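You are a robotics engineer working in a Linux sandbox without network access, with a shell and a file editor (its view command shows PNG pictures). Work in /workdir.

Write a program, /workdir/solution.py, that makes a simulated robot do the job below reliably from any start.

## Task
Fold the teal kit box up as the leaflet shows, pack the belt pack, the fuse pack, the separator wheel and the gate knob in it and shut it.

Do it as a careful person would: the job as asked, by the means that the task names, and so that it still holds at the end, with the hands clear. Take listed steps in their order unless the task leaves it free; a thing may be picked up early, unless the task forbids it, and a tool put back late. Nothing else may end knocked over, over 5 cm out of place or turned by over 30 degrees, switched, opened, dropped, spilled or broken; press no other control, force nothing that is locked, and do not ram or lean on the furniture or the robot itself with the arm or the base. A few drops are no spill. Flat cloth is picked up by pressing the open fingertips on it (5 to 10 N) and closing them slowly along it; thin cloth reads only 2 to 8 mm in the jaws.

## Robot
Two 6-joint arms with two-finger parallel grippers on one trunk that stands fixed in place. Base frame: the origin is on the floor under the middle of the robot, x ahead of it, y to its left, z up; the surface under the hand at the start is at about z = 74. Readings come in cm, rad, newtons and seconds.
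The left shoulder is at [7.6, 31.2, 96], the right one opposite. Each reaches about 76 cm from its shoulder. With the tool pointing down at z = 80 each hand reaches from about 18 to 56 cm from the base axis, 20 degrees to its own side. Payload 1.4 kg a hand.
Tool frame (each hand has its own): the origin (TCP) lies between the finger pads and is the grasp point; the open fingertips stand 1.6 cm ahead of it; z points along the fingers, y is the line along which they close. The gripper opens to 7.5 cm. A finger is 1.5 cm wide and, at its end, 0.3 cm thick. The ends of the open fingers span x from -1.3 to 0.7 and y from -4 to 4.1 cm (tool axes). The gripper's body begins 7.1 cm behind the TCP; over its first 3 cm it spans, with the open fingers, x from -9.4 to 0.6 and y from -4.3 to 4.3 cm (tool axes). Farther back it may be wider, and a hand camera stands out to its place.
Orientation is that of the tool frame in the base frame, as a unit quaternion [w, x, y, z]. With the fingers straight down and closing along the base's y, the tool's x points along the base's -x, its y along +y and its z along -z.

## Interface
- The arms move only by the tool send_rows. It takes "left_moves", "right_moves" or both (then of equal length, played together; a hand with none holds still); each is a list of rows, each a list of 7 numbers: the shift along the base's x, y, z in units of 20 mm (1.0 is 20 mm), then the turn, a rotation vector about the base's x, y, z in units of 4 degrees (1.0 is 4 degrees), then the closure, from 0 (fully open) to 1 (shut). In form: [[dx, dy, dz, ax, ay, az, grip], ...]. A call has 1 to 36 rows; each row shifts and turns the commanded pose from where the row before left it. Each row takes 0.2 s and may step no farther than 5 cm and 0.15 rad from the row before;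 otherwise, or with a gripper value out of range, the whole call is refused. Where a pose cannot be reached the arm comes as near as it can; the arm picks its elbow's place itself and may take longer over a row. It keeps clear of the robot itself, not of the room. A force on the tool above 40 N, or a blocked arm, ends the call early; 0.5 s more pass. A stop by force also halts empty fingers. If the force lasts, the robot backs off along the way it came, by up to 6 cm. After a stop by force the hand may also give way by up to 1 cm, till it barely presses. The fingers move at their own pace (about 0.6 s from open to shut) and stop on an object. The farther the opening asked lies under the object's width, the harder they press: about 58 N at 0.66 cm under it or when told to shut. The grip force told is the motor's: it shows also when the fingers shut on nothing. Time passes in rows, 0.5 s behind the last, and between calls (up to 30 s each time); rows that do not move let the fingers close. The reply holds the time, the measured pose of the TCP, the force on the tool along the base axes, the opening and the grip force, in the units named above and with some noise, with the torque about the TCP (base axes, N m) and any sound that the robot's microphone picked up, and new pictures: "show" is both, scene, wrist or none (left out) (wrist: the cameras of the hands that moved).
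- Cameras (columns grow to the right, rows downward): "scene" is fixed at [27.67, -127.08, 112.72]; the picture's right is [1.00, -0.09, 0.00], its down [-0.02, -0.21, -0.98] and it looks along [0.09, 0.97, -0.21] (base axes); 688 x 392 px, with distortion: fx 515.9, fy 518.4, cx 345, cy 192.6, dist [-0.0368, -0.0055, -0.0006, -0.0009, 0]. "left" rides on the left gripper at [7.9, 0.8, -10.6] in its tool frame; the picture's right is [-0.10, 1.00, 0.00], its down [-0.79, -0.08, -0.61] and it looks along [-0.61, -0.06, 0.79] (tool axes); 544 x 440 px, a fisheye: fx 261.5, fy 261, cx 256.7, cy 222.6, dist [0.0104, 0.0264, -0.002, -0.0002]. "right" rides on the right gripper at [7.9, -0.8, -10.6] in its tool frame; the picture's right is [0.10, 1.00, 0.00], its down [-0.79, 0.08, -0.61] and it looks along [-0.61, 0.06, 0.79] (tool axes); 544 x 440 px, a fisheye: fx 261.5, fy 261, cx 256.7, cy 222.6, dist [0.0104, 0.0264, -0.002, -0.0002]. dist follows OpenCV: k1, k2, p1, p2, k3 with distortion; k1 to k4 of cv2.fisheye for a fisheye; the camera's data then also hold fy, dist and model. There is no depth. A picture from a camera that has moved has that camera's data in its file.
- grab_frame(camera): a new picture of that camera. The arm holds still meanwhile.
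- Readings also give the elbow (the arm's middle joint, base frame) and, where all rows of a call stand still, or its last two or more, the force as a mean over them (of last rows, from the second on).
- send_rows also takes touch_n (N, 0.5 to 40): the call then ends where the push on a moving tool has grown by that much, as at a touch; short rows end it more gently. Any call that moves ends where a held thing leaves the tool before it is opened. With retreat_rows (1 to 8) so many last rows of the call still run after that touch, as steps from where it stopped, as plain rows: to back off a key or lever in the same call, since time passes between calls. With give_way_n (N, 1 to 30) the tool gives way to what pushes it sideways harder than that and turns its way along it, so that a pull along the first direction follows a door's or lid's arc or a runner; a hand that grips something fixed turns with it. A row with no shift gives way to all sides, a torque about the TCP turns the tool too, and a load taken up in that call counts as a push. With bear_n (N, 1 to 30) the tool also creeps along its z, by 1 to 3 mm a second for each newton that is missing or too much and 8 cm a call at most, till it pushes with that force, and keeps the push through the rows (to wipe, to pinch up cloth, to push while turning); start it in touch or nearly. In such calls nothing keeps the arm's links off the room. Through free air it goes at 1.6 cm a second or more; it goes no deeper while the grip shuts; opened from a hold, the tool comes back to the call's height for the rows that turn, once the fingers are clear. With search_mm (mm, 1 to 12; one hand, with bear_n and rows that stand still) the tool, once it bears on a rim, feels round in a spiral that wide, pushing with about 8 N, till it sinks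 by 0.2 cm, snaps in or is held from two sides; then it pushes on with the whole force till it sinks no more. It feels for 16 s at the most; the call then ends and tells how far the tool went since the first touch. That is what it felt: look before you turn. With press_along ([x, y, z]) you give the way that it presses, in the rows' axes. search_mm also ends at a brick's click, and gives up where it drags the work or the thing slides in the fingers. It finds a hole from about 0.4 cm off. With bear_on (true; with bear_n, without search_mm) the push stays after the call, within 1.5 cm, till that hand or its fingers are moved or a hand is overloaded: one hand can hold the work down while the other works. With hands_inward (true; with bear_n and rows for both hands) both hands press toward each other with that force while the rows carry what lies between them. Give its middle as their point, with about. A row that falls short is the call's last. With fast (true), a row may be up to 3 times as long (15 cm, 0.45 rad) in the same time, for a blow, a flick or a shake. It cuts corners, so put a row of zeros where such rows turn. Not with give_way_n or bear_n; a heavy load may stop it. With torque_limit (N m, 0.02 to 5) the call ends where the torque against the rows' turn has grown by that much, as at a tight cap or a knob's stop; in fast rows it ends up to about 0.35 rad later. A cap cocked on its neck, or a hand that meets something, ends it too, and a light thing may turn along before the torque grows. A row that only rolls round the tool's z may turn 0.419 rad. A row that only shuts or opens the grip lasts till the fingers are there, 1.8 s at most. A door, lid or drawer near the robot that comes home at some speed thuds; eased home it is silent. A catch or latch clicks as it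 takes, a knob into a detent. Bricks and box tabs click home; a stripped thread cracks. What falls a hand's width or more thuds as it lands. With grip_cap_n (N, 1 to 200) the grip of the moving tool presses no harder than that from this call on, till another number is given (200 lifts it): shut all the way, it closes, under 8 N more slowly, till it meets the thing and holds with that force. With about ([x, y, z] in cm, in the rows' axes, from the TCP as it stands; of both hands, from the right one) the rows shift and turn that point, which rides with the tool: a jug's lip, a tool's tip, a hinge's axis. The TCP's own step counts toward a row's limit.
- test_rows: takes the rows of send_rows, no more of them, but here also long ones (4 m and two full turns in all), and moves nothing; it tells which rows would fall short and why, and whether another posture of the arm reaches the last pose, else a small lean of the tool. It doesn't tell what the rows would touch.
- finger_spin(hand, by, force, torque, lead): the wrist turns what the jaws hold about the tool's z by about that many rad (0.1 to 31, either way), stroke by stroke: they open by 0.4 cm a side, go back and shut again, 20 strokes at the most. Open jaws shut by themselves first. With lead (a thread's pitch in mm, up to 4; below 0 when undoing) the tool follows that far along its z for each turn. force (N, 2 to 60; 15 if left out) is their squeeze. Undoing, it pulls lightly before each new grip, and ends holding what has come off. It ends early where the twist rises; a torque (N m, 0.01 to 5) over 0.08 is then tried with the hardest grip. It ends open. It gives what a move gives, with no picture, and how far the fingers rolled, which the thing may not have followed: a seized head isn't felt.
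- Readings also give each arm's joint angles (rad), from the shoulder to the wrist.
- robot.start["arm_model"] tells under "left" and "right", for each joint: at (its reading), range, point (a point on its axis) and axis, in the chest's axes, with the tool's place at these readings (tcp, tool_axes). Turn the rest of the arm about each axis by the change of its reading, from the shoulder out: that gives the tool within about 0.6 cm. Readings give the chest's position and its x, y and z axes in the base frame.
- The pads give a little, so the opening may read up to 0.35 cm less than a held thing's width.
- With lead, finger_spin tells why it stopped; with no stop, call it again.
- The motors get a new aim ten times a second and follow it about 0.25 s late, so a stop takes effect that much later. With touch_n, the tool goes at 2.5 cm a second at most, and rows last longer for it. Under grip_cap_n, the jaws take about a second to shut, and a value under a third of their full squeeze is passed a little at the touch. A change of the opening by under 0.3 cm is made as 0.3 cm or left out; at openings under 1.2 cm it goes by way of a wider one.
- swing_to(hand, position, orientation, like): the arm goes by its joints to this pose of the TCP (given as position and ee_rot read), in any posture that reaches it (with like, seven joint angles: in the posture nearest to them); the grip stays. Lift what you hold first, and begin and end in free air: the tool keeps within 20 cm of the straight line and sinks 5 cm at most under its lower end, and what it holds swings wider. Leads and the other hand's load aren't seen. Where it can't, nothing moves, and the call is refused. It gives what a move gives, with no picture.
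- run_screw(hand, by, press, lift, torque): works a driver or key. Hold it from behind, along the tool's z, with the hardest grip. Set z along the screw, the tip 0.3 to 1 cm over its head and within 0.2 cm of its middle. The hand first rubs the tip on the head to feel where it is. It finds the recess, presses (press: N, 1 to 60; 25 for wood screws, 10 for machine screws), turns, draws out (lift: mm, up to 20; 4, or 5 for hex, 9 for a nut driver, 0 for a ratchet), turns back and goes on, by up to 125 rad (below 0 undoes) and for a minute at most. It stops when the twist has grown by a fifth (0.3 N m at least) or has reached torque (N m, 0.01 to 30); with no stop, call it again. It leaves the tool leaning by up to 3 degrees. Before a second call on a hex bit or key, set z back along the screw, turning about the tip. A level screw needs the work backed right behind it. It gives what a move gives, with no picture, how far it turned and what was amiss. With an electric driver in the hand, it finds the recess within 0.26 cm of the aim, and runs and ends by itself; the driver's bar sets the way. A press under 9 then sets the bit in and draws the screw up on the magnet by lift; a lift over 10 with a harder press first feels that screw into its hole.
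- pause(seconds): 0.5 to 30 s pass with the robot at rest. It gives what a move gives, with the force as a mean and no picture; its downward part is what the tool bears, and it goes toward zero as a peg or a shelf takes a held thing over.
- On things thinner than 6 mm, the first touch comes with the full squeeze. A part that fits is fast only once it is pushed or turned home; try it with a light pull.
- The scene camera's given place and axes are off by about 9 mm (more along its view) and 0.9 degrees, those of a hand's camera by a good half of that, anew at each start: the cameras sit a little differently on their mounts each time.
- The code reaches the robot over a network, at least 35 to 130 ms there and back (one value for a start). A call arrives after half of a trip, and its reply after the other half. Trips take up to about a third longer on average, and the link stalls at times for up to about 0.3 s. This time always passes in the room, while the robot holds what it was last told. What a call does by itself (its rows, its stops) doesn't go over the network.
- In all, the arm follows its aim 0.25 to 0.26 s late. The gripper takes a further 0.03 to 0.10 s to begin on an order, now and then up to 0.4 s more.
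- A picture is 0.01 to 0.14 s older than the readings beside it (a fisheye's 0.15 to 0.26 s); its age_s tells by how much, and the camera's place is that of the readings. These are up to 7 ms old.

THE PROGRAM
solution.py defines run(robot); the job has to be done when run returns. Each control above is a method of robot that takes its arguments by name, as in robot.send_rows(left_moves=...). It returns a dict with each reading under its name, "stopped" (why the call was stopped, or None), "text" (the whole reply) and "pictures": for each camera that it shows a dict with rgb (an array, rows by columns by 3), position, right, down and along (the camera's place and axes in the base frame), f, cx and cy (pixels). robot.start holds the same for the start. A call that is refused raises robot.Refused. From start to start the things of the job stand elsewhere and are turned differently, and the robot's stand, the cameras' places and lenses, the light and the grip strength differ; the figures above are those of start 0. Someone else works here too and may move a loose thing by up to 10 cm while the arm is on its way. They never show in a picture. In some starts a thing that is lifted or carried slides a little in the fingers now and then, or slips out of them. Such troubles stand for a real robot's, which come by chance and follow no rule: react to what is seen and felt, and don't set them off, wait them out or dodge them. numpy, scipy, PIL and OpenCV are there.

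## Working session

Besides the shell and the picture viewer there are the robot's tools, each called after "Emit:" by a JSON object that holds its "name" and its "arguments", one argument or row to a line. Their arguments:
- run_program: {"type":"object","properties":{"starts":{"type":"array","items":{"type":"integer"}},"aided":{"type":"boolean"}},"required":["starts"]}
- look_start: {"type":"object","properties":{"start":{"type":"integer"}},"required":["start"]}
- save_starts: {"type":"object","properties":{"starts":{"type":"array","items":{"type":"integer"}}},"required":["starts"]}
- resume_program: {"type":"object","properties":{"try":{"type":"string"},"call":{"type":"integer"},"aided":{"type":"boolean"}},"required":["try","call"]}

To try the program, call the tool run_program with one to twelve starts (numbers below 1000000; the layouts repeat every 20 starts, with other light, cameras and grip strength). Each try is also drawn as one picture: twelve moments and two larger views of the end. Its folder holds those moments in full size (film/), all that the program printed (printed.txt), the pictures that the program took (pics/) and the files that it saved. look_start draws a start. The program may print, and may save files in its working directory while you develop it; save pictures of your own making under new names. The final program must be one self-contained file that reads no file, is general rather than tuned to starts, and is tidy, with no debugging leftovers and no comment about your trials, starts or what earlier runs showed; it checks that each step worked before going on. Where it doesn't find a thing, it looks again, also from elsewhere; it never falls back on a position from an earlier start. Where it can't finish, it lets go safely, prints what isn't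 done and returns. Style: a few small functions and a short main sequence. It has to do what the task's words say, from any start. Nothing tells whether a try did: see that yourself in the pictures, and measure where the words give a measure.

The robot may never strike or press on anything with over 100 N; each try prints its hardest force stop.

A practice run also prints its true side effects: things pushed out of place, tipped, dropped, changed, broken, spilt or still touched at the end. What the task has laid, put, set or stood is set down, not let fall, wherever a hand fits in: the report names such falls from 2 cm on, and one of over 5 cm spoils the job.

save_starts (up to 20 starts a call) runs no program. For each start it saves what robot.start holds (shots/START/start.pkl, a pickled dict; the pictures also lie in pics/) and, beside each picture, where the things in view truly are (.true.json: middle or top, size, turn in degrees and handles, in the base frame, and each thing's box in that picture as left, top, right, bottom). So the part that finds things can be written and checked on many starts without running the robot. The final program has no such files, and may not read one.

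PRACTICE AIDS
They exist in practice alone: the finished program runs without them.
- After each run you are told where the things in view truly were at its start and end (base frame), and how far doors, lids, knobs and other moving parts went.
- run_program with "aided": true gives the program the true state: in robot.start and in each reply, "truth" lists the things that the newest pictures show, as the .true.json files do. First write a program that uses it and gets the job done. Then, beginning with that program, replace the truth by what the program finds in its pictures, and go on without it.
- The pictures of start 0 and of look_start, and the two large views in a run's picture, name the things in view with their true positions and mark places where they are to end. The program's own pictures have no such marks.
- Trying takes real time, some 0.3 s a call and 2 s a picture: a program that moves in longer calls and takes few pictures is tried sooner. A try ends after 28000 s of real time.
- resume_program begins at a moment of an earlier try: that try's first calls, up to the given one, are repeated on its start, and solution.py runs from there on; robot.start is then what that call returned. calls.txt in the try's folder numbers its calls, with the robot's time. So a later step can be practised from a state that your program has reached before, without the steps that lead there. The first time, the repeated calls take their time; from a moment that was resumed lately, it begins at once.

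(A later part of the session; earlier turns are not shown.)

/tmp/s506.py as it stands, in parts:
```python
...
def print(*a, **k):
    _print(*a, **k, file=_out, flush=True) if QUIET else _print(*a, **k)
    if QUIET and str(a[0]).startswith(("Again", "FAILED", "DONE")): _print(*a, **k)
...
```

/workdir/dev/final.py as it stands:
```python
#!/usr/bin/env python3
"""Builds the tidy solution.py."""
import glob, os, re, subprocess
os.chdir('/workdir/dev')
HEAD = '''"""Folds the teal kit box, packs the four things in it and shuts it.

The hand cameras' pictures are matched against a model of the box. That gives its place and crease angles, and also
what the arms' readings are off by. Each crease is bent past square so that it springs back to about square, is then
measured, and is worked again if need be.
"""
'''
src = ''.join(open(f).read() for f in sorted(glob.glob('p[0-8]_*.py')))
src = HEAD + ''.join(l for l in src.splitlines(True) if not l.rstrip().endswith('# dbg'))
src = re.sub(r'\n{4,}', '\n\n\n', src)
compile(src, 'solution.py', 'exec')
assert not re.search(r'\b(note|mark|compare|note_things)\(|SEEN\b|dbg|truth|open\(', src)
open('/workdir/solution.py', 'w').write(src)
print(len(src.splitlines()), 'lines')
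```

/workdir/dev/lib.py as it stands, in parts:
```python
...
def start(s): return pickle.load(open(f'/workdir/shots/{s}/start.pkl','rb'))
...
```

View /tmp/a.png

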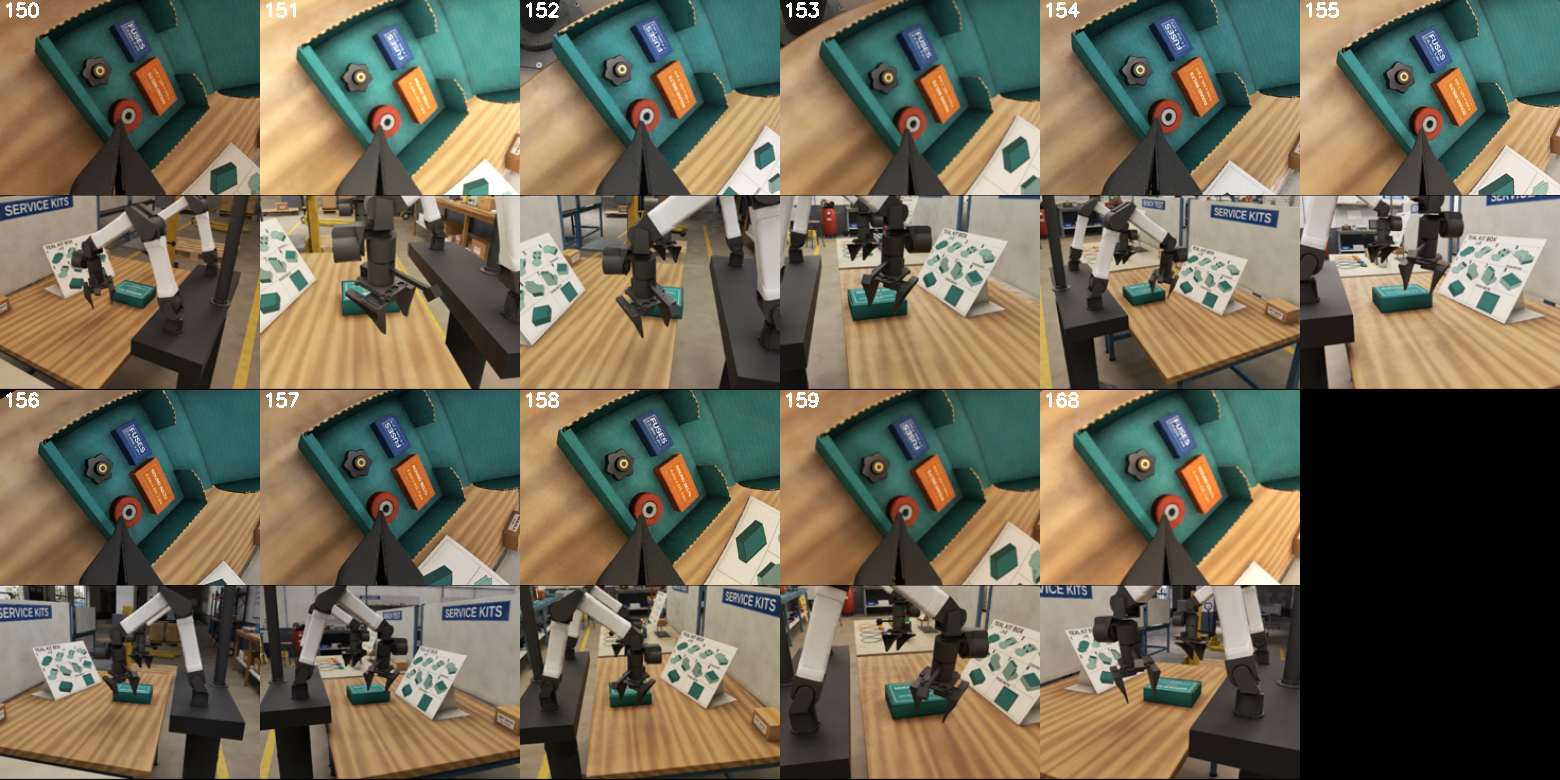

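View /workdir/runs/096_start158/film.png

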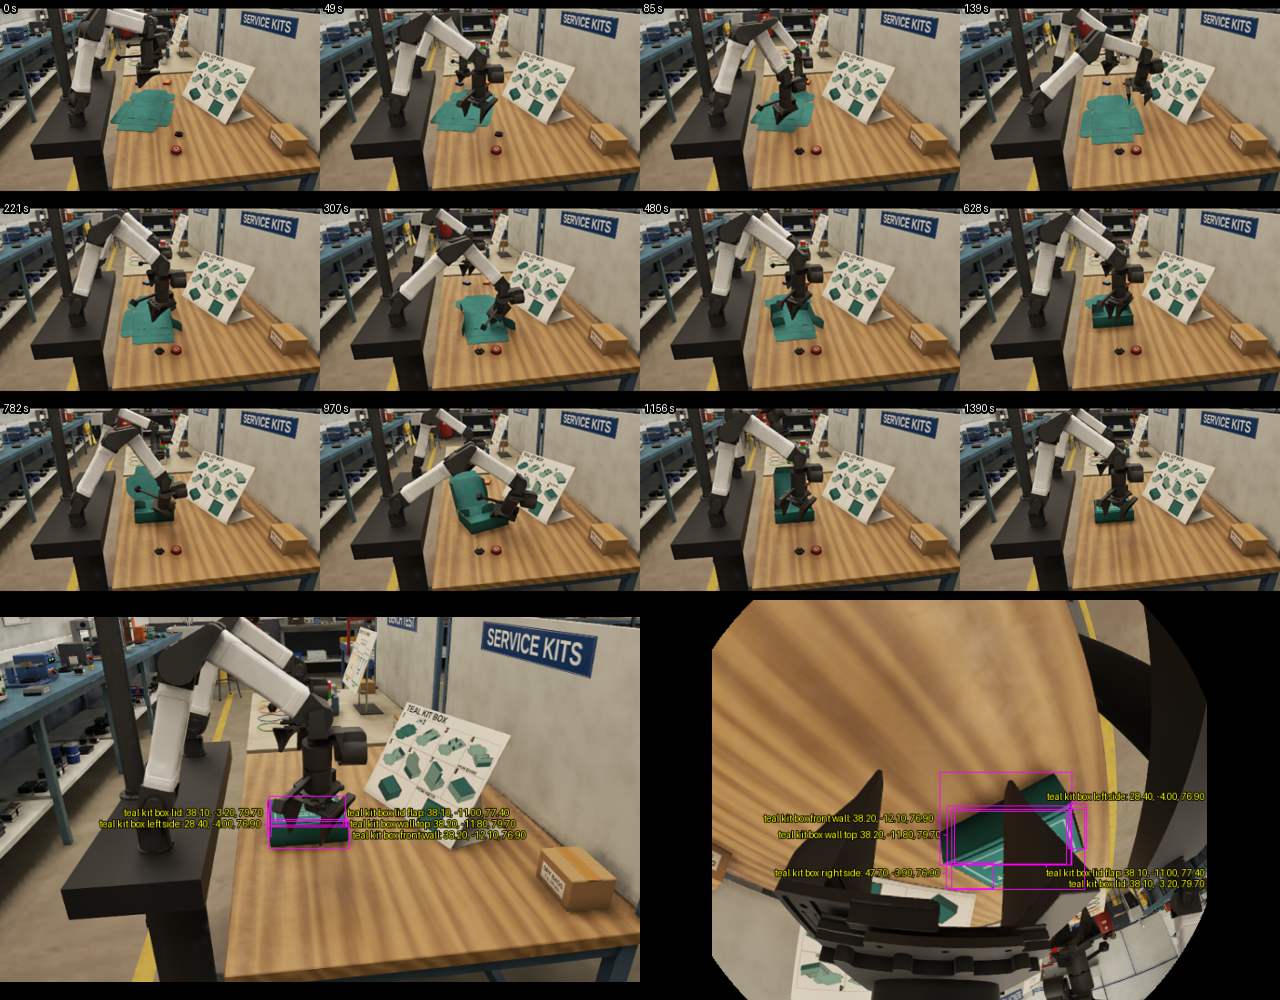

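```bash
cd /workdir/dev; grep -n -i "trial\|start [0-9]\|earlier run\|dbg\|truth\|open(\|pickle" ../solution.py; cat mk.py | head -30; ./mk.py all.py; cat all.py
```

```text
#!/usr/bin/env python3
"""mk.py experiment.py [run mark]"""
import sys, glob, pickle, os, re
os.chdir('/workdir/dev')
from lg import rundir
src=''.join(open(f).read() for f in sorted(glob.glob('p[0-8]_*.py')))+open('dbg.py').read()+'\n\n'+open(sys.argv[1]).read()
state=None
if len(sys.argv)>2:
    a=sys.argv[2].split(':'); d=rundir(a[0], int(a[1]) if len(a)>1 else None)
    state=pickle.load(open(d+'/marks.pkl','rb'))[sys.argv[3]]; print('resume',os.path.basename(d),state['n'])
import base64,zlib
src+='\nSTATE = '+repr(state and base64.b64encode(zlib.compress(pickle.dumps(state))).decode())+'\n'
compile(src,'solution.py','exec')
open('/workdir/solution.py','w').write(src)
main = job
```

Emit:
{"name": "run_program", "arguments": {
  "starts": [158,153],
  "aided": true
}}

```text
start 158: the program ran to its end; ended at 1374 s after 721 calls; force stops 0; side effects: none; picture: runs/097_start158/film.png
truly, at the start (base frame, cm): teal kit box middle [33.5, -0.5, 74.1], turned -16.0 degrees; belt pack middle [52.2, 43.9, 74.9], turned 70.0 degrees; teal kit box inside top [33.6, -0.4, 74.3], turned -16.0 degrees; fuse pack middle [32.3, 43.9, 74.8], turned -49.0 degrees; separator wheel middle [44.5, -38.2, 74.9], turned 119.0 degrees; gate knob middle [47.8, -25.9, 75.0], turned 160.0 degrees; teal kit box front wall middle [30.5, -11.0, 74.1], turned to -0.0 degrees (shut 90.0, open 0.0); teal kit box wall top middle [29.7, -14.0, 74.1], turned to -0.0 degrees (shut 90.0, open 0.0); teal kit box lid middle [39.3, 20.0, 74.1], turned to 0.0 degrees (shut 90.0, open 0.0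); teal kit box back wall middle [36.5, 10.0, 74.1], turned to -0.0 degrees (shut 90.0, open 0.0); teal kit box inner wall middle [28.9, -16.9, 74.1], turned to -0.0 degrees (shut 90.0, open 0.0); teal kit box left lid wing middle [28.5, 23.4, 74.1], turned to 0.0 degrees (shut 90.0, open 0.0); teal kit box right front ear middle [42.5, -14.2, 74.1], turned to -0.0 degrees (shut 90.0, open 0.0); teal kit box left back ear middle [24.5, 13.2, 74.1], turned to 0.0 degrees (shut 90.0, open 0.0); teal kit box left front ear middle [18.7, -7.5, 74.1], turned to -0.0 degrees (shut 90.0, open 0.0); teal kit box right lid wing middle [50.3, 17.3, 74.1], turned to 0.0 degrees (shut 90.0, open 0.0)
truly, at the end (base frame, cm): teal kit box wall top middle [38.3, -11.4, 79.7], turned to 87.8 degrees (shut 90.0, open 0.0); teal kit box front wall middle [38.3, -11.7, 76.9], turned to 89.5 degrees (shut 90.0, open 0.0); teal kit box inner wall middle [38.3, -11.0, 77.0], turned to 91.5 degrees (shut 90.0, open 0.0); teal kit box lid flap middle [38.3, -10.6, 77.5], turned to 88.0 degrees (shut 90.0, open 0.0); teal kit box back wall middle [38.2, 4.7, 76.9], turned to 87.7 degrees (shut 90.0, open 0.0); teal kit box left back ear middle [31.4, 4.2, 76.9], turned to 89.5 degrees (shut 90.0, open 0.0); teal kit box lid middle [38.2, -2.8, 79.7], turned to 91.7 degrees (shut 90.0, open 0.0); teal kit box left lid wing middle [29.2, -3.3, 77.6], turned to 93.1 degrees (shut 90.0, open 0.0); teal kit box left side middle [28.6, -3.6, 76.9], turned to 89.2 degrees (shut 90.0, open 0.0); teal kit box right side middle [47.9, -3.5, 76.9], turned to 90.5 degrees (shut 90.0, open 0.0)
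truly, parts that move: teal kit box front wall turns from 90 (shut) to 0 (open) degrees: -0 at the start, -0 to 90.4 on the way, 89.5 at the end; teal kit box wall top turns from 90 (shut) to 0 (open) degrees: -0 at the start, -0.3 to 97.3 on the way, 87.8 at the end; teal kit box lid turns from 90 (shut) to 0 (open) degrees: 0 at the start, -0.2 to 91.7 on the way, 91.7 at the end; teal kit box back wall turns from 90 (shut) to 0 (open) degrees: -0 at the start, -0.1 to 90.5 on the way, 87.7 at the end; teal kit box inner wall turns from 90 (shut) to 0 (open) degrees: -0 at the start, -0 to 111.3 on the way, 91.5 at the end; teal kit box left lid wing turns from 90 (shut) to 0 (open) degrees: 0 at the start, 0 to 158 on the way, 93.1 at the end; teal kit box right front ear turns from 90 (shut) to 0 (open) degrees: -0 at the start, -59.9 to 172 on the way, 89.6 at the end; teal kit box left back ear turns from 90 (shut) to 0 (open) degrees: 0 at the start, -27.9 to 172 on the way, 89.5 at the end
DONE

start 153: the program ran to its end; ended at 1436 s after 751 calls; force stops 0; side effects: none; picture: runs/097_start153/film.png
truly, at the start (base frame, cm): teal kit box middle [45.7, -13.4, 74.1], turned -7.0 degrees; belt pack middle [53.9, 39.2, 74.9], turned 177.0 degrees; teal kit box inside top [45.7, -13.2, 74.3], turned -7.0 degrees; fuse pack middle [31.6, 28.5, 74.8], turned -73.0 degrees; separator wheel middle [66.3, -24.2, 74.9], turned 10.0 degrees; gate knob middle [46.6, -40.8, 75.0], turned -144.0 degrees; teal kit box left side middle [33.4, -11.8, 74.1], turned to 0.0 degrees (shut 90.0, open 0.0); teal kit box left front ear middle [32.0, -22.4, 74.1], turned to -0.0 degrees (shut 90.0, open 0.0); teal kit box front wall middle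 [44.3, -24.2, 74.1], turned to -0.0 degrees (shut 90.0, open 0.0); teal kit box wall top middle [43.9, -27.3, 74.1], turned to -0.0 degrees (shut 90.0, open 0.0); teal kit box left back ear middle [34.8, -1.1, 74.1], turned to 0.0 degrees (shut 90.0, open 0.0); teal kit box inner wall middle [43.5, -30.3, 74.1], turned to -0.0 degrees (shut 90.0, open 0.0); teal kit box back wall middle [47.1, -2.6, 74.1], turned to -0.0 degrees (shut 90.0, open 0.0); teal kit box left lid wing middle [37.3, 9.6, 74.1], turned to 0.0 degrees (shut 90.0, open 0.0); teal kit box right side middle [58.0, -15.0, 74.1], turned to 0.0 degrees (shut 90.0, open 0.0); teal kit box right front ear middle [56.6, -25.7, 74.1], turned to -0.0 degrees (shut 90.0, open 0.0)
truly, at the end (base frame, cm): teal kit box wall top middle [37.4, -11.5, 79.7], turned to 86.0 degrees (shut 90.0, open 0.0); teal kit box front wall middle [37.4, -11.8, 76.9], turned to 89.5 degrees (shut 90.0, open 0.0); teal kit box inner wall middle [37.4, -11.1, 77.0], turned to 93.2 degrees (shut 90.0, open 0.0); teal kit box lid flap middle [37.3, -10.7, 77.3], turned to 87.3 degrees (shut 90.0, open 0.0); teal kit box back wall middle [36.8, 4.6, 76.9], turned to 87.7 degrees (shut 90.0, open 0.0); teal kit box lid middle [37.1, -2.9, 79.6], turned to 92.4 degrees (shut 90.0, open 0.0); teal kit box left back ear middle [30.1, 4.0, 76.9], turned to 89.6 degrees (shut 90.0, open 0.0); teal kit box left side middle [27.4, -4.0, 76.9], turned to 89.3 degrees (shut 90.0, open 0.0); teal kit box left lid wing middle [28.0, -3.6, 77.5], turned to 93.1 degrees (shut 90.0, open 0.0); teal kit box right side middle [46.7, -3.3, 76.9], turned to 91.1 degrees (shut 90.0, open 0.0)
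truly, parts that move: teal kit box left side turns from 90 (shut) to 0 (open) degrees: 0 at the start, 0 to 146.7 on the way, 89.3 at the end; teal kit box left front ear turns from 90 (shut) to 0 (open) degrees: -0 at the start, -27.9 to 172 on the way, 89.6 at the end; teal kit box front wall turns from 90 (shut) to 0 (open) degrees: -0 at the start, -0.2 to 90.5 on the way, 89.5 at the end; teal kit box wall top turns from 90 (shut) to 0 (open) degrees: -0 at the start, -0.4 to 97.3 on the way, 86 at the end; teal kit box left back ear turns from 90 (shut) to 0 (open) degrees: 0 at the start, -27.9 to 172 on the way, 89.6 at the end; teal kit box inner wall turns from 90 (shut) to 0 (open) degrees: -0 at the start, -0 to 109.4 on the way, 93.2 at the end; teal kit box back wall turns from 90 (shut) to 0 (open) degrees: -0 at the start, -0.1 to 90.5 on the way, 87.7 at the end; teal kit box left lid wing turns from 90 (shut) to 0 (open) degrees: 0 at the start, 0 to 157.9 on the way, 93.1 at the end
Again: the gate knob is not where it was.
DONE
```

```bash
cd /workdir/dev; ./final.py; cmp ../solution.py v4/solution.py && echo restored; cmp ../solution.py ../runs/096_start158/solution.py && echo same_as_run; python - <<'E'
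import difflib
def seq(s):
    L=[l.split() for l in open(f'/workdir/runs/096_start{s}/calls.txt') if l[0].isdigit()]
    return [(int(l[0]),float(l[1]),l[3]) for l in L]
def groups(s):
    G=[];k=0;t0=0
    for n,t,c in seq(s):
        k+=c=='send_rows'
        if c=='grab_frame': G.append((k,n,t)); k=0
    return G
a=groups(158)
for o in (156,168):
    b=groups(o)
    for op,i,j,k,l in difflib.SequenceMatcher(None,[g[0] for g in a],[g[0] for g in b],autojunk=False).get_opcodes():
        if op!='equal': print(o,op,a[i:j],[g[0] for g in b[k:l]])
E
grep -n "a move was stopped" -B22 ../solution.py | sed -n 1,40p
```

```text
1638 lines
restored
same_as_run
156 replace [(8, 91, 132.2), (2, 95, 140.0), (1, 98, 145.2), (39, 140, 214.3)] [38]
156 insert [] [6, 27, 2]
156 delete [(29, 200, 315.7), (2, 204, 323.4), (4, 210, 333.2)] []
156 replace [(4, 228, 377.1)] [5]
156 replace [(4, 264, 446.0)] [5]
156 replace [(4, 282, 491.6)] [5]
156 replace [(28, 343, 633.7)] [36]
156 replace [(11, 360, 666.5)] [10]
156 replace [(25, 405, 748.8)] [21]
156 replace [(5, 444, 854.4)] [4]
156 replace [(5, 471, 934.9)] [4]
156 replace [(11, 541, 1139.9)] [10]
156 replace [(23, 651, 1371.4)] [22]
168 insert [] [7, 2]
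168 insert [] [2, 7]
168 replace [(8, 91, 132.2), (2, 95, 140.0), (1, 98, 145.2), (39, 140, 214.3)] [33]
168 replace [(6, 154, 234.7)] [7]
168 replace [(4, 210, 333.2)] [5]
168 replace [(4, 228, 377.1)] [5]
168 replace [(7, 251, 426.0)] [9]
168 replace [(4, 264, 446.0)] [5]
168 replace [(4, 282, 491.6)] [5]
168 replace [(28, 343, 633.7)] [35]
168 replace [(25, 405, 748.8)] [23]
168 replace [(11, 541, 1139.9)] [10]
574-        cm, deg = 0.2 * speed, min(0.6 * speed + 2, 7)
575-        counts = np.max([np.linalg.norm(steps[hand][:, :3], axis=1) / cm + np.linalg.norm(np.diff(pushes[hand], axis=0), axis=1) / 2.5
576-                         for hand in paths] + [np.linalg.norm(step[:, 3:], axis=1) / deg for step in steps.values()], 0)
577-        legs = [(leg, (i + 1) / n) for leg, n in enumerate(np.ceil(counts + 1e-6).astype(int)) for i in range(n)]
578-        rows = {}
579-        for hand, path in paths.items():
580-            poses = [moved(ends[hand][leg], t * steps[hand][leg]) @ shift(-TIP) for leg, t in legs]
581-            forces = [(1 - t) * pushes[hand][leg] + t * pushes[hand][leg + 1] for leg, t in legs]
582-            grips = np.broadcast_to((grip or {}).get(hand, self.grip[hand]), len(path))
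583-            rows[hand] = self.rows(hand, poses, forces, [grips[leg] for leg, _ in legs])
584-        first = 0
585-        while first < len(legs):
586-            held = {hand: (self.aim[hand], self.goal[hand], self.push[hand], self.grip[hand]) for hand in HANDS}
587-            stop = self.send({hand: rows[hand][first:first + 36] for hand in rows}, **options)
588-            first += stop or 36
589-            if stop and not self.now["stopped"]:
590-                raise Amiss("a pose could not be reached")
591-            if stop:
592-                harmless = "held thing left" in self.now["text"] and not carrying  # card that slid in the jaws
593-                held.update({hand: rows[hand][first - 1] for hand in rows})
594-                self.restore({hand: row for hand, row in held.items() if harmless or hand not in rows})
595-                if not harmless:
596:                    raise Amiss("a move was stopped")
597-
598-    def restore(self, rows):
599-        """Takes hands back to the rows they were at: a stop sets all aims to where the hands are."""
600-        for _ in range(10):
601-            if not self.send({hand: [(moved(self.aim[hand], t * between(self.aim[hand], aim)), *rest) for t in np.arange(1, 9) / 8]
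602-                              for hand, (aim, *rest) in rows.items()}):
603-                return
604:        raise Amiss("a move was stopped")
```

```bash
cd /workdir/dev; sed -n 78,106p ../runs/096_start158/calls.txt | tr '\n' ';'; echo; grep -n "^def " p6_fold.py; awk '/^def (fold_side|lift_edge|raise_edge|hold|pin|catch|scoop)/,/^$/' p6_fold.py | head -90
```

```text
78 110.3 s pause;79 110.4 s grab_frame;80 112.3 s send_rows;81 114.1 s send_rows;82 115.0 s send_rows;83 116.5 s send_rows;84 118.7 s send_rows;85 123.0 s send_rows;86 123.8 s swing_to;87 126.7 s send_rows;88 127.5 s swing_to;89 131.0 s send_rows;90 132.1 s pause;91 132.2 s grab_frame;92 136.3 s send_rows;93 138.8 s send_rows;94 139.9 s pause;95 140.0 s grab_frame;96 143.9 s send_rows;97 145.1 s pause;98 145.2 s grab_frame;99 147.0 s send_rows;100 148.9 s send_rows;101 150.1 s send_rows;102 151.5 s send_rows;103 153.0 s send_rows;104 153.8 s send_rows;105 155.4 s send_rows;106 156.3 s send_rows;
10:def repeat(rig, done, work, check, failure):
26:def enter(rig, hand, pose, grip):
33:def hold(rig, hand, pose, force, brace=0 * Z):
41:def way_to_look(rig, hand, further, point, height=14, aside=0):
50:def inspect(rig, questions, spots):
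61:def drag(rig, goal):
98:def haul(rig, goal):
115:def bring_box(rig, bench, x, y, yaw=0):
223:def fold_side(rig, crease, attempt):
239:def fold_ear(rig, crease, attempt):
264:def stand_sides(rig):
279:def astride(x, z, outer, lean=15, push=(0, 0)):
285:def pinching(gap, z, up=0):
290:def raise_front(rig):
304:def raise_bent_front(rig):
315:def roll_front(rig):
330:def stroke_front(rig):
350:def seat_tabs(rig):
365:def lock_front(rig, bench):
391:def fold(rig, bench, crease, place, wanted):
def hold(rig, hand, pose, force, brace=0 * Z):
    """Holds the card down with the shut fingers, and braces it sideways against the other hand."""
    enter(rig, hand, pose, SHUT)
    rig.go(hand, shift(0, 0, 0.8) @ pose)
    rig.press(hand, pose, force)
    rig.go(hand, shift(0, 0, -0.2) @ pose, push=rig.push[hand] + brace, speed=3)

def fold_side(rig, crease, attempt):
    flap, holder = SIDES[crease]
    for hand in "right", "left":
        if hand == flap.hand:
            enter(rig, hand, flap.at(flap.length + 1, 0), OPEN)
        else:
            hold(rig, hand, holder, 24, 5 * flap.out)
    if rig.angle(crease) < 14:
        flap.lift(rig)
    flap.stand(rig)
    flap.bend(rig, 149 + (rig.angle(crease) > 62) * (3 + 2 * attempt))
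    for ear in hanging_on([crease])[1:]:  # the flat panels bend a side's ears outward as it goes over
        rig.belief.expect(ear, -22, 10)
    rig.park("left", "right")

def pinching(gap, z, up=0):
    """The jaws across the front wall, with the inner wall between them."""
    return hand_at((-0.8, -8.4 + gap / 2, z), 0, (-6, 0)), closure(gap), (0, 0, up)
```

```bash
cd /workdir/dev; sed -n 8,32p p6_fold.py; awk '/def (swing|travel|park|withdraw|trying|untwist|recover)/,/^$/' p3_rig.py; cat > ../solution.py <<'E'
def run(robot):
    print(robot.start["text"][:900])
E
```

```text
def repeat(rig, done, work, check, failure):
    """Works at a step, and again for as long as the check shows that it is not done."""
    if failure in rig.robot.skip and "the back wall" not in failure: return  # dbg
    for attempt in range(6):
        if done():
            rig.robot.skip.add(failure)  # dbg
            return
        with rig.trying():
            work(attempt)
        with rig.trying():
            check()
        mark(rig, None, failure.split(" does")[0].split(" do ")[0][4:].replace(" ", "_") + "_" * attempt)  # dbg
    if not done():
        raise Failed(failure)


def enter(rig, hand, pose, grip):
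    """Brings a hand from its own side to above a pose, and has a look from there."""
    up = shift(0, 0, rig.headroom(hand) - apply(pose, TIP)[2]) @ pose
    rig.go(hand, shift(0, 8 * OUTWARD[hand], 0) @ up, up, grip=grip, speed=14)
    rig.look(hand)


    def park(self, *hands):
        """Takes hands up and out to their own sides, one after the other."""
        for hand in hands:
            s, pose = OUTWARD[hand], self.goal[hand]
            _, y, z = apply(pose, TIP)
            height = max(z, TABLE + (self.headroom(hand) if s * y < 24 else 8.5))
            up = shift(0, 0, height - z) @ pose
            rests = [hand_at((36, 30 * s, z), -50 * s, (0, 12 * s)) for z in (max(height, TABLE + 11), TABLE + 11)]
            self.move({hand: [up, shift(0, 8 * s * (s * y < 12), 0) @ up, *rests]}, speed=14)
            if hand in self.adrift:
                self.adrift.remove(hand)
                with contextlib.suppress(self.robot.Refused):
                    self.now = self.robot.swing_to(
                        hand=hand, position=self.aim[hand][:3, 3].tolist(), like=list(self.now[hand + "_joint angles"]),
                        orientation=np.roll(Rotation.from_matrix(self.aim[hand][:3, :3]).as_quat(), 1).tolist())
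                note(self, "resync", [hand])  # dbg

    def withdraw(self):
        """Breaks off: lets go of any card between the fingers and parks the hands, the one that holds it down last."""
        hands = sorted(HANDS, key=lambda hand: -self.push[hand][2])
        for hand in hands * 3:
            with contextlib.suppress(Amiss):
                width = self.now[hand + "_grip_width"]
                if self.grip[hand] == SHUT and 0.15 < width < 2.5:
                    self.move({hand: [self.goal[hand]] * 4}, grip={hand: closure(width + 1.5)}, grip_cap_n=200)
                if hand in hands:
                    self.park(hand)
                    hands.remove(hand)

    def trying(self):
        """Withdraws the hands from a try that goes amiss."""
        try:
            yield
        except Amiss as why:
            print(f"Again: {why}.")
            self.withdraw()
```

Emit:
{"name": "resume_program", "arguments": {
  "try": "096_start158",
  "call": 84
}}

```text
start 158: the program ran to its end; ended at 119 s after 0 calls; force stops 1, the hardest at 40 N; side effects: kit box is still touched; picture: runs/098_start158/film.png
truly, at the start (base frame, cm): teal kit box middle [33.5, -0.5, 74.1], turned -16.0 degrees; belt pack middle [52.2, 43.9, 74.9], turned 70.0 degrees; teal kit box inside top [33.6, -0.4, 74.3], turned -16.0 degrees; fuse pack middle [32.3, 43.9, 74.8], turned -49.0 degrees; separator wheel middle [44.5, -38.2, 74.9], turned 119.0 degrees; gate knob middle [47.8, -25.9, 75.0], turned 160.0 degrees; teal kit box front wall middle [30.5, -11.0, 74.1], turned to -0.0 degrees (shut 90.0, open 0.0); teal kit box wall top middle [29.7, -14.0, 74.1], turned to -0.0 degrees (shut 90.0, open 0.0); teal kit box lid middle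 [39.3, 20.0, 74.1], turned to 0.0 degrees (shut 90.0, open 0.0); teal kit box back wall middle [36.5, 10.0, 74.1], turned to -0.0 degrees (shut 90.0, open 0.0); teal kit box inner wall middle [28.9, -16.9, 74.1], turned to -0.0 degrees (shut 90.0, open 0.0); teal kit box left lid wing middle [28.5, 23.4, 74.1], turned to 0.0 degrees (shut 90.0, open 0.0); teal kit box right front ear middle [42.5, -14.2, 74.1], turned to -0.0 degrees (shut 90.0, open 0.0); teal kit box left back ear middle [24.5, 13.2, 74.1], turned to 0.0 degrees (shut 90.0, open 0.0); teal kit box left front ear middle [18.7, -7.5, 74.1], turned to -0.0 degrees (shut 90.0, open 0.0); teal kit box right lid wing middle [50.3, 17.3, 74.1], turned to 0.0 degrees (shut 90.0, open 0.0)
truly, at the end (base frame, cm): teal kit box middle [36.5, -11.0, 74.1], turned -3.0 degrees; belt pack middle [52.2, 43.9, 74.9], turned 70.0 degrees; teal kit box inside top [36.5, -10.8, 74.3], turned -3.0 degrees; fuse pack middle [37.4, 44.3, 74.8], turned -49.0 degrees; separator wheel middle [44.5, -38.2, 74.9], turned 119.0 degrees; gate knob middle [37.8, -37.5, 75.0], turned 143.0 degrees; teal kit box back wall middle [37.0, -0.1, 74.2], turned to 0.0 degrees (shut 90.0, open 0.0); teal kit box right side middle [48.9, -11.6, 74.2], turned to 0.1 degrees (shut 90.0, open 0.0); teal kit box left side middle [24.1, -10.4, 74.2], turned to 0.1 degrees (shut 90.0, open 0.0); teal kit box left back ear middle [24.6, 0.3, 74.2], turned to 0.1 degrees (shut 90.0, open 0.0); teal kit box right front ear middle [48.4, -22.3, 74.2], turned to 0.0 degrees (shut 90.0, open 0.0); teal kit box front wall middle [36.0, -21.9, 74.2], turned to 0.1 degrees (shut 90.0, open 0.0); teal kit box right back ear middle [49.4, -0.8,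 74.2], turned to 0.1 degrees (shut 90.0, open 0.0); teal kit box left front ear middle [23.6, -21.2, 74.2], turned to 0.0 degrees (shut 90.0, open 0.0); teal kit box wall top middle [35.9, -25.0, 74.2], turned to -0.0 degrees (shut 90.0, open 0.0); teal kit box lid middle [37.5, 10.3, 74.2], turned to -0.0 degrees (shut 90.0, open 0.0)
truly, parts that move: teal kit box front wall turns from 90 (shut) to 0 (open) degrees: -0 at the start, -0 to 0.1 on the way, 0.1 at the end; teal kit box wall top turns from 90 (shut) to 0 (open) degrees: -0 at the start, -0.1 to -0 on the way, -0 at the end; teal kit box lid turns from 90 (shut) to 0 (open) degrees: 0 at the start, 0 to 0.1 on the way, -0 at the end; teal kit box back wall turns from 90 (shut) to 0 (open) degrees: -0 at the start, -0.1 to 0.1 on the way, 0 at the end; teal kit box inner wall turns from 90 (shut) to 0 (open) degrees: -0 at the start, -0 to 0.1 on the way, 0 at the end; teal kit box left lid wing turns from 90 (shut) to 0 (open) degrees: 0 at the start, 0 to 0.3 on the way, 0.3 at the end; teal kit box right front ear turns from 90 (shut) to 0 (open) degrees: -0 at the start, -0 to -0 on the way, 0 at the end; teal kit box left back ear turns from 90 (shut) to 0 (open) degrees: 0 at the start, 0 to 0.1 on the way, 0.1 at the end
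time_s: 118.7
left_position: [34.38, -7.51, 75.97]
left_ee_rot: [0.252, 0.814, 0.523, 0.025]
left_force: [-0.3, -1.3, 2.9]
left_ft_torque: [0.07, -0.01, -0.03]
left_grip_width: 0.0
left_finger_force: 0.1
left_joint angles: [1.023, 0.724, 0.0, 1.874, 0.033, 1.63, -0.993]
left_elbow: [16.19, 13.39, 115.81]
right_position: [48.6, -13.02, 84.22]
right_ee_rot: [0.083, -0.67, 0.714, 0.183]
right_force: [-6.2, -2.3, 0.3]
right_ft_torque: [-0.01, -0.05, 0.04]
right_grip_width: 7.5
right_finger_force: 0.1
right_joint angles: [0.318, 0.899, 0.0, 1.07, 1.178, 1.166, -1.19]
right_elbow: [27.5, -22.88, 112.5]
right joints allow a turn about the tool's z of: [3.316, -0.873]
chest position: [0.02, 0.0, 95.99]
chest axes: [[1.0, 0.0, 0.0], [0.0, 1.0, 0.0], [0.0, 0.0, 1.0]]
stops so far: 1, the hardest at 40 N
```

```bash
cd /workdir/dev; ./final.py; cmp ../solution.py v4/solution.py && echo restored
```

```text
1638 lines
restored
```

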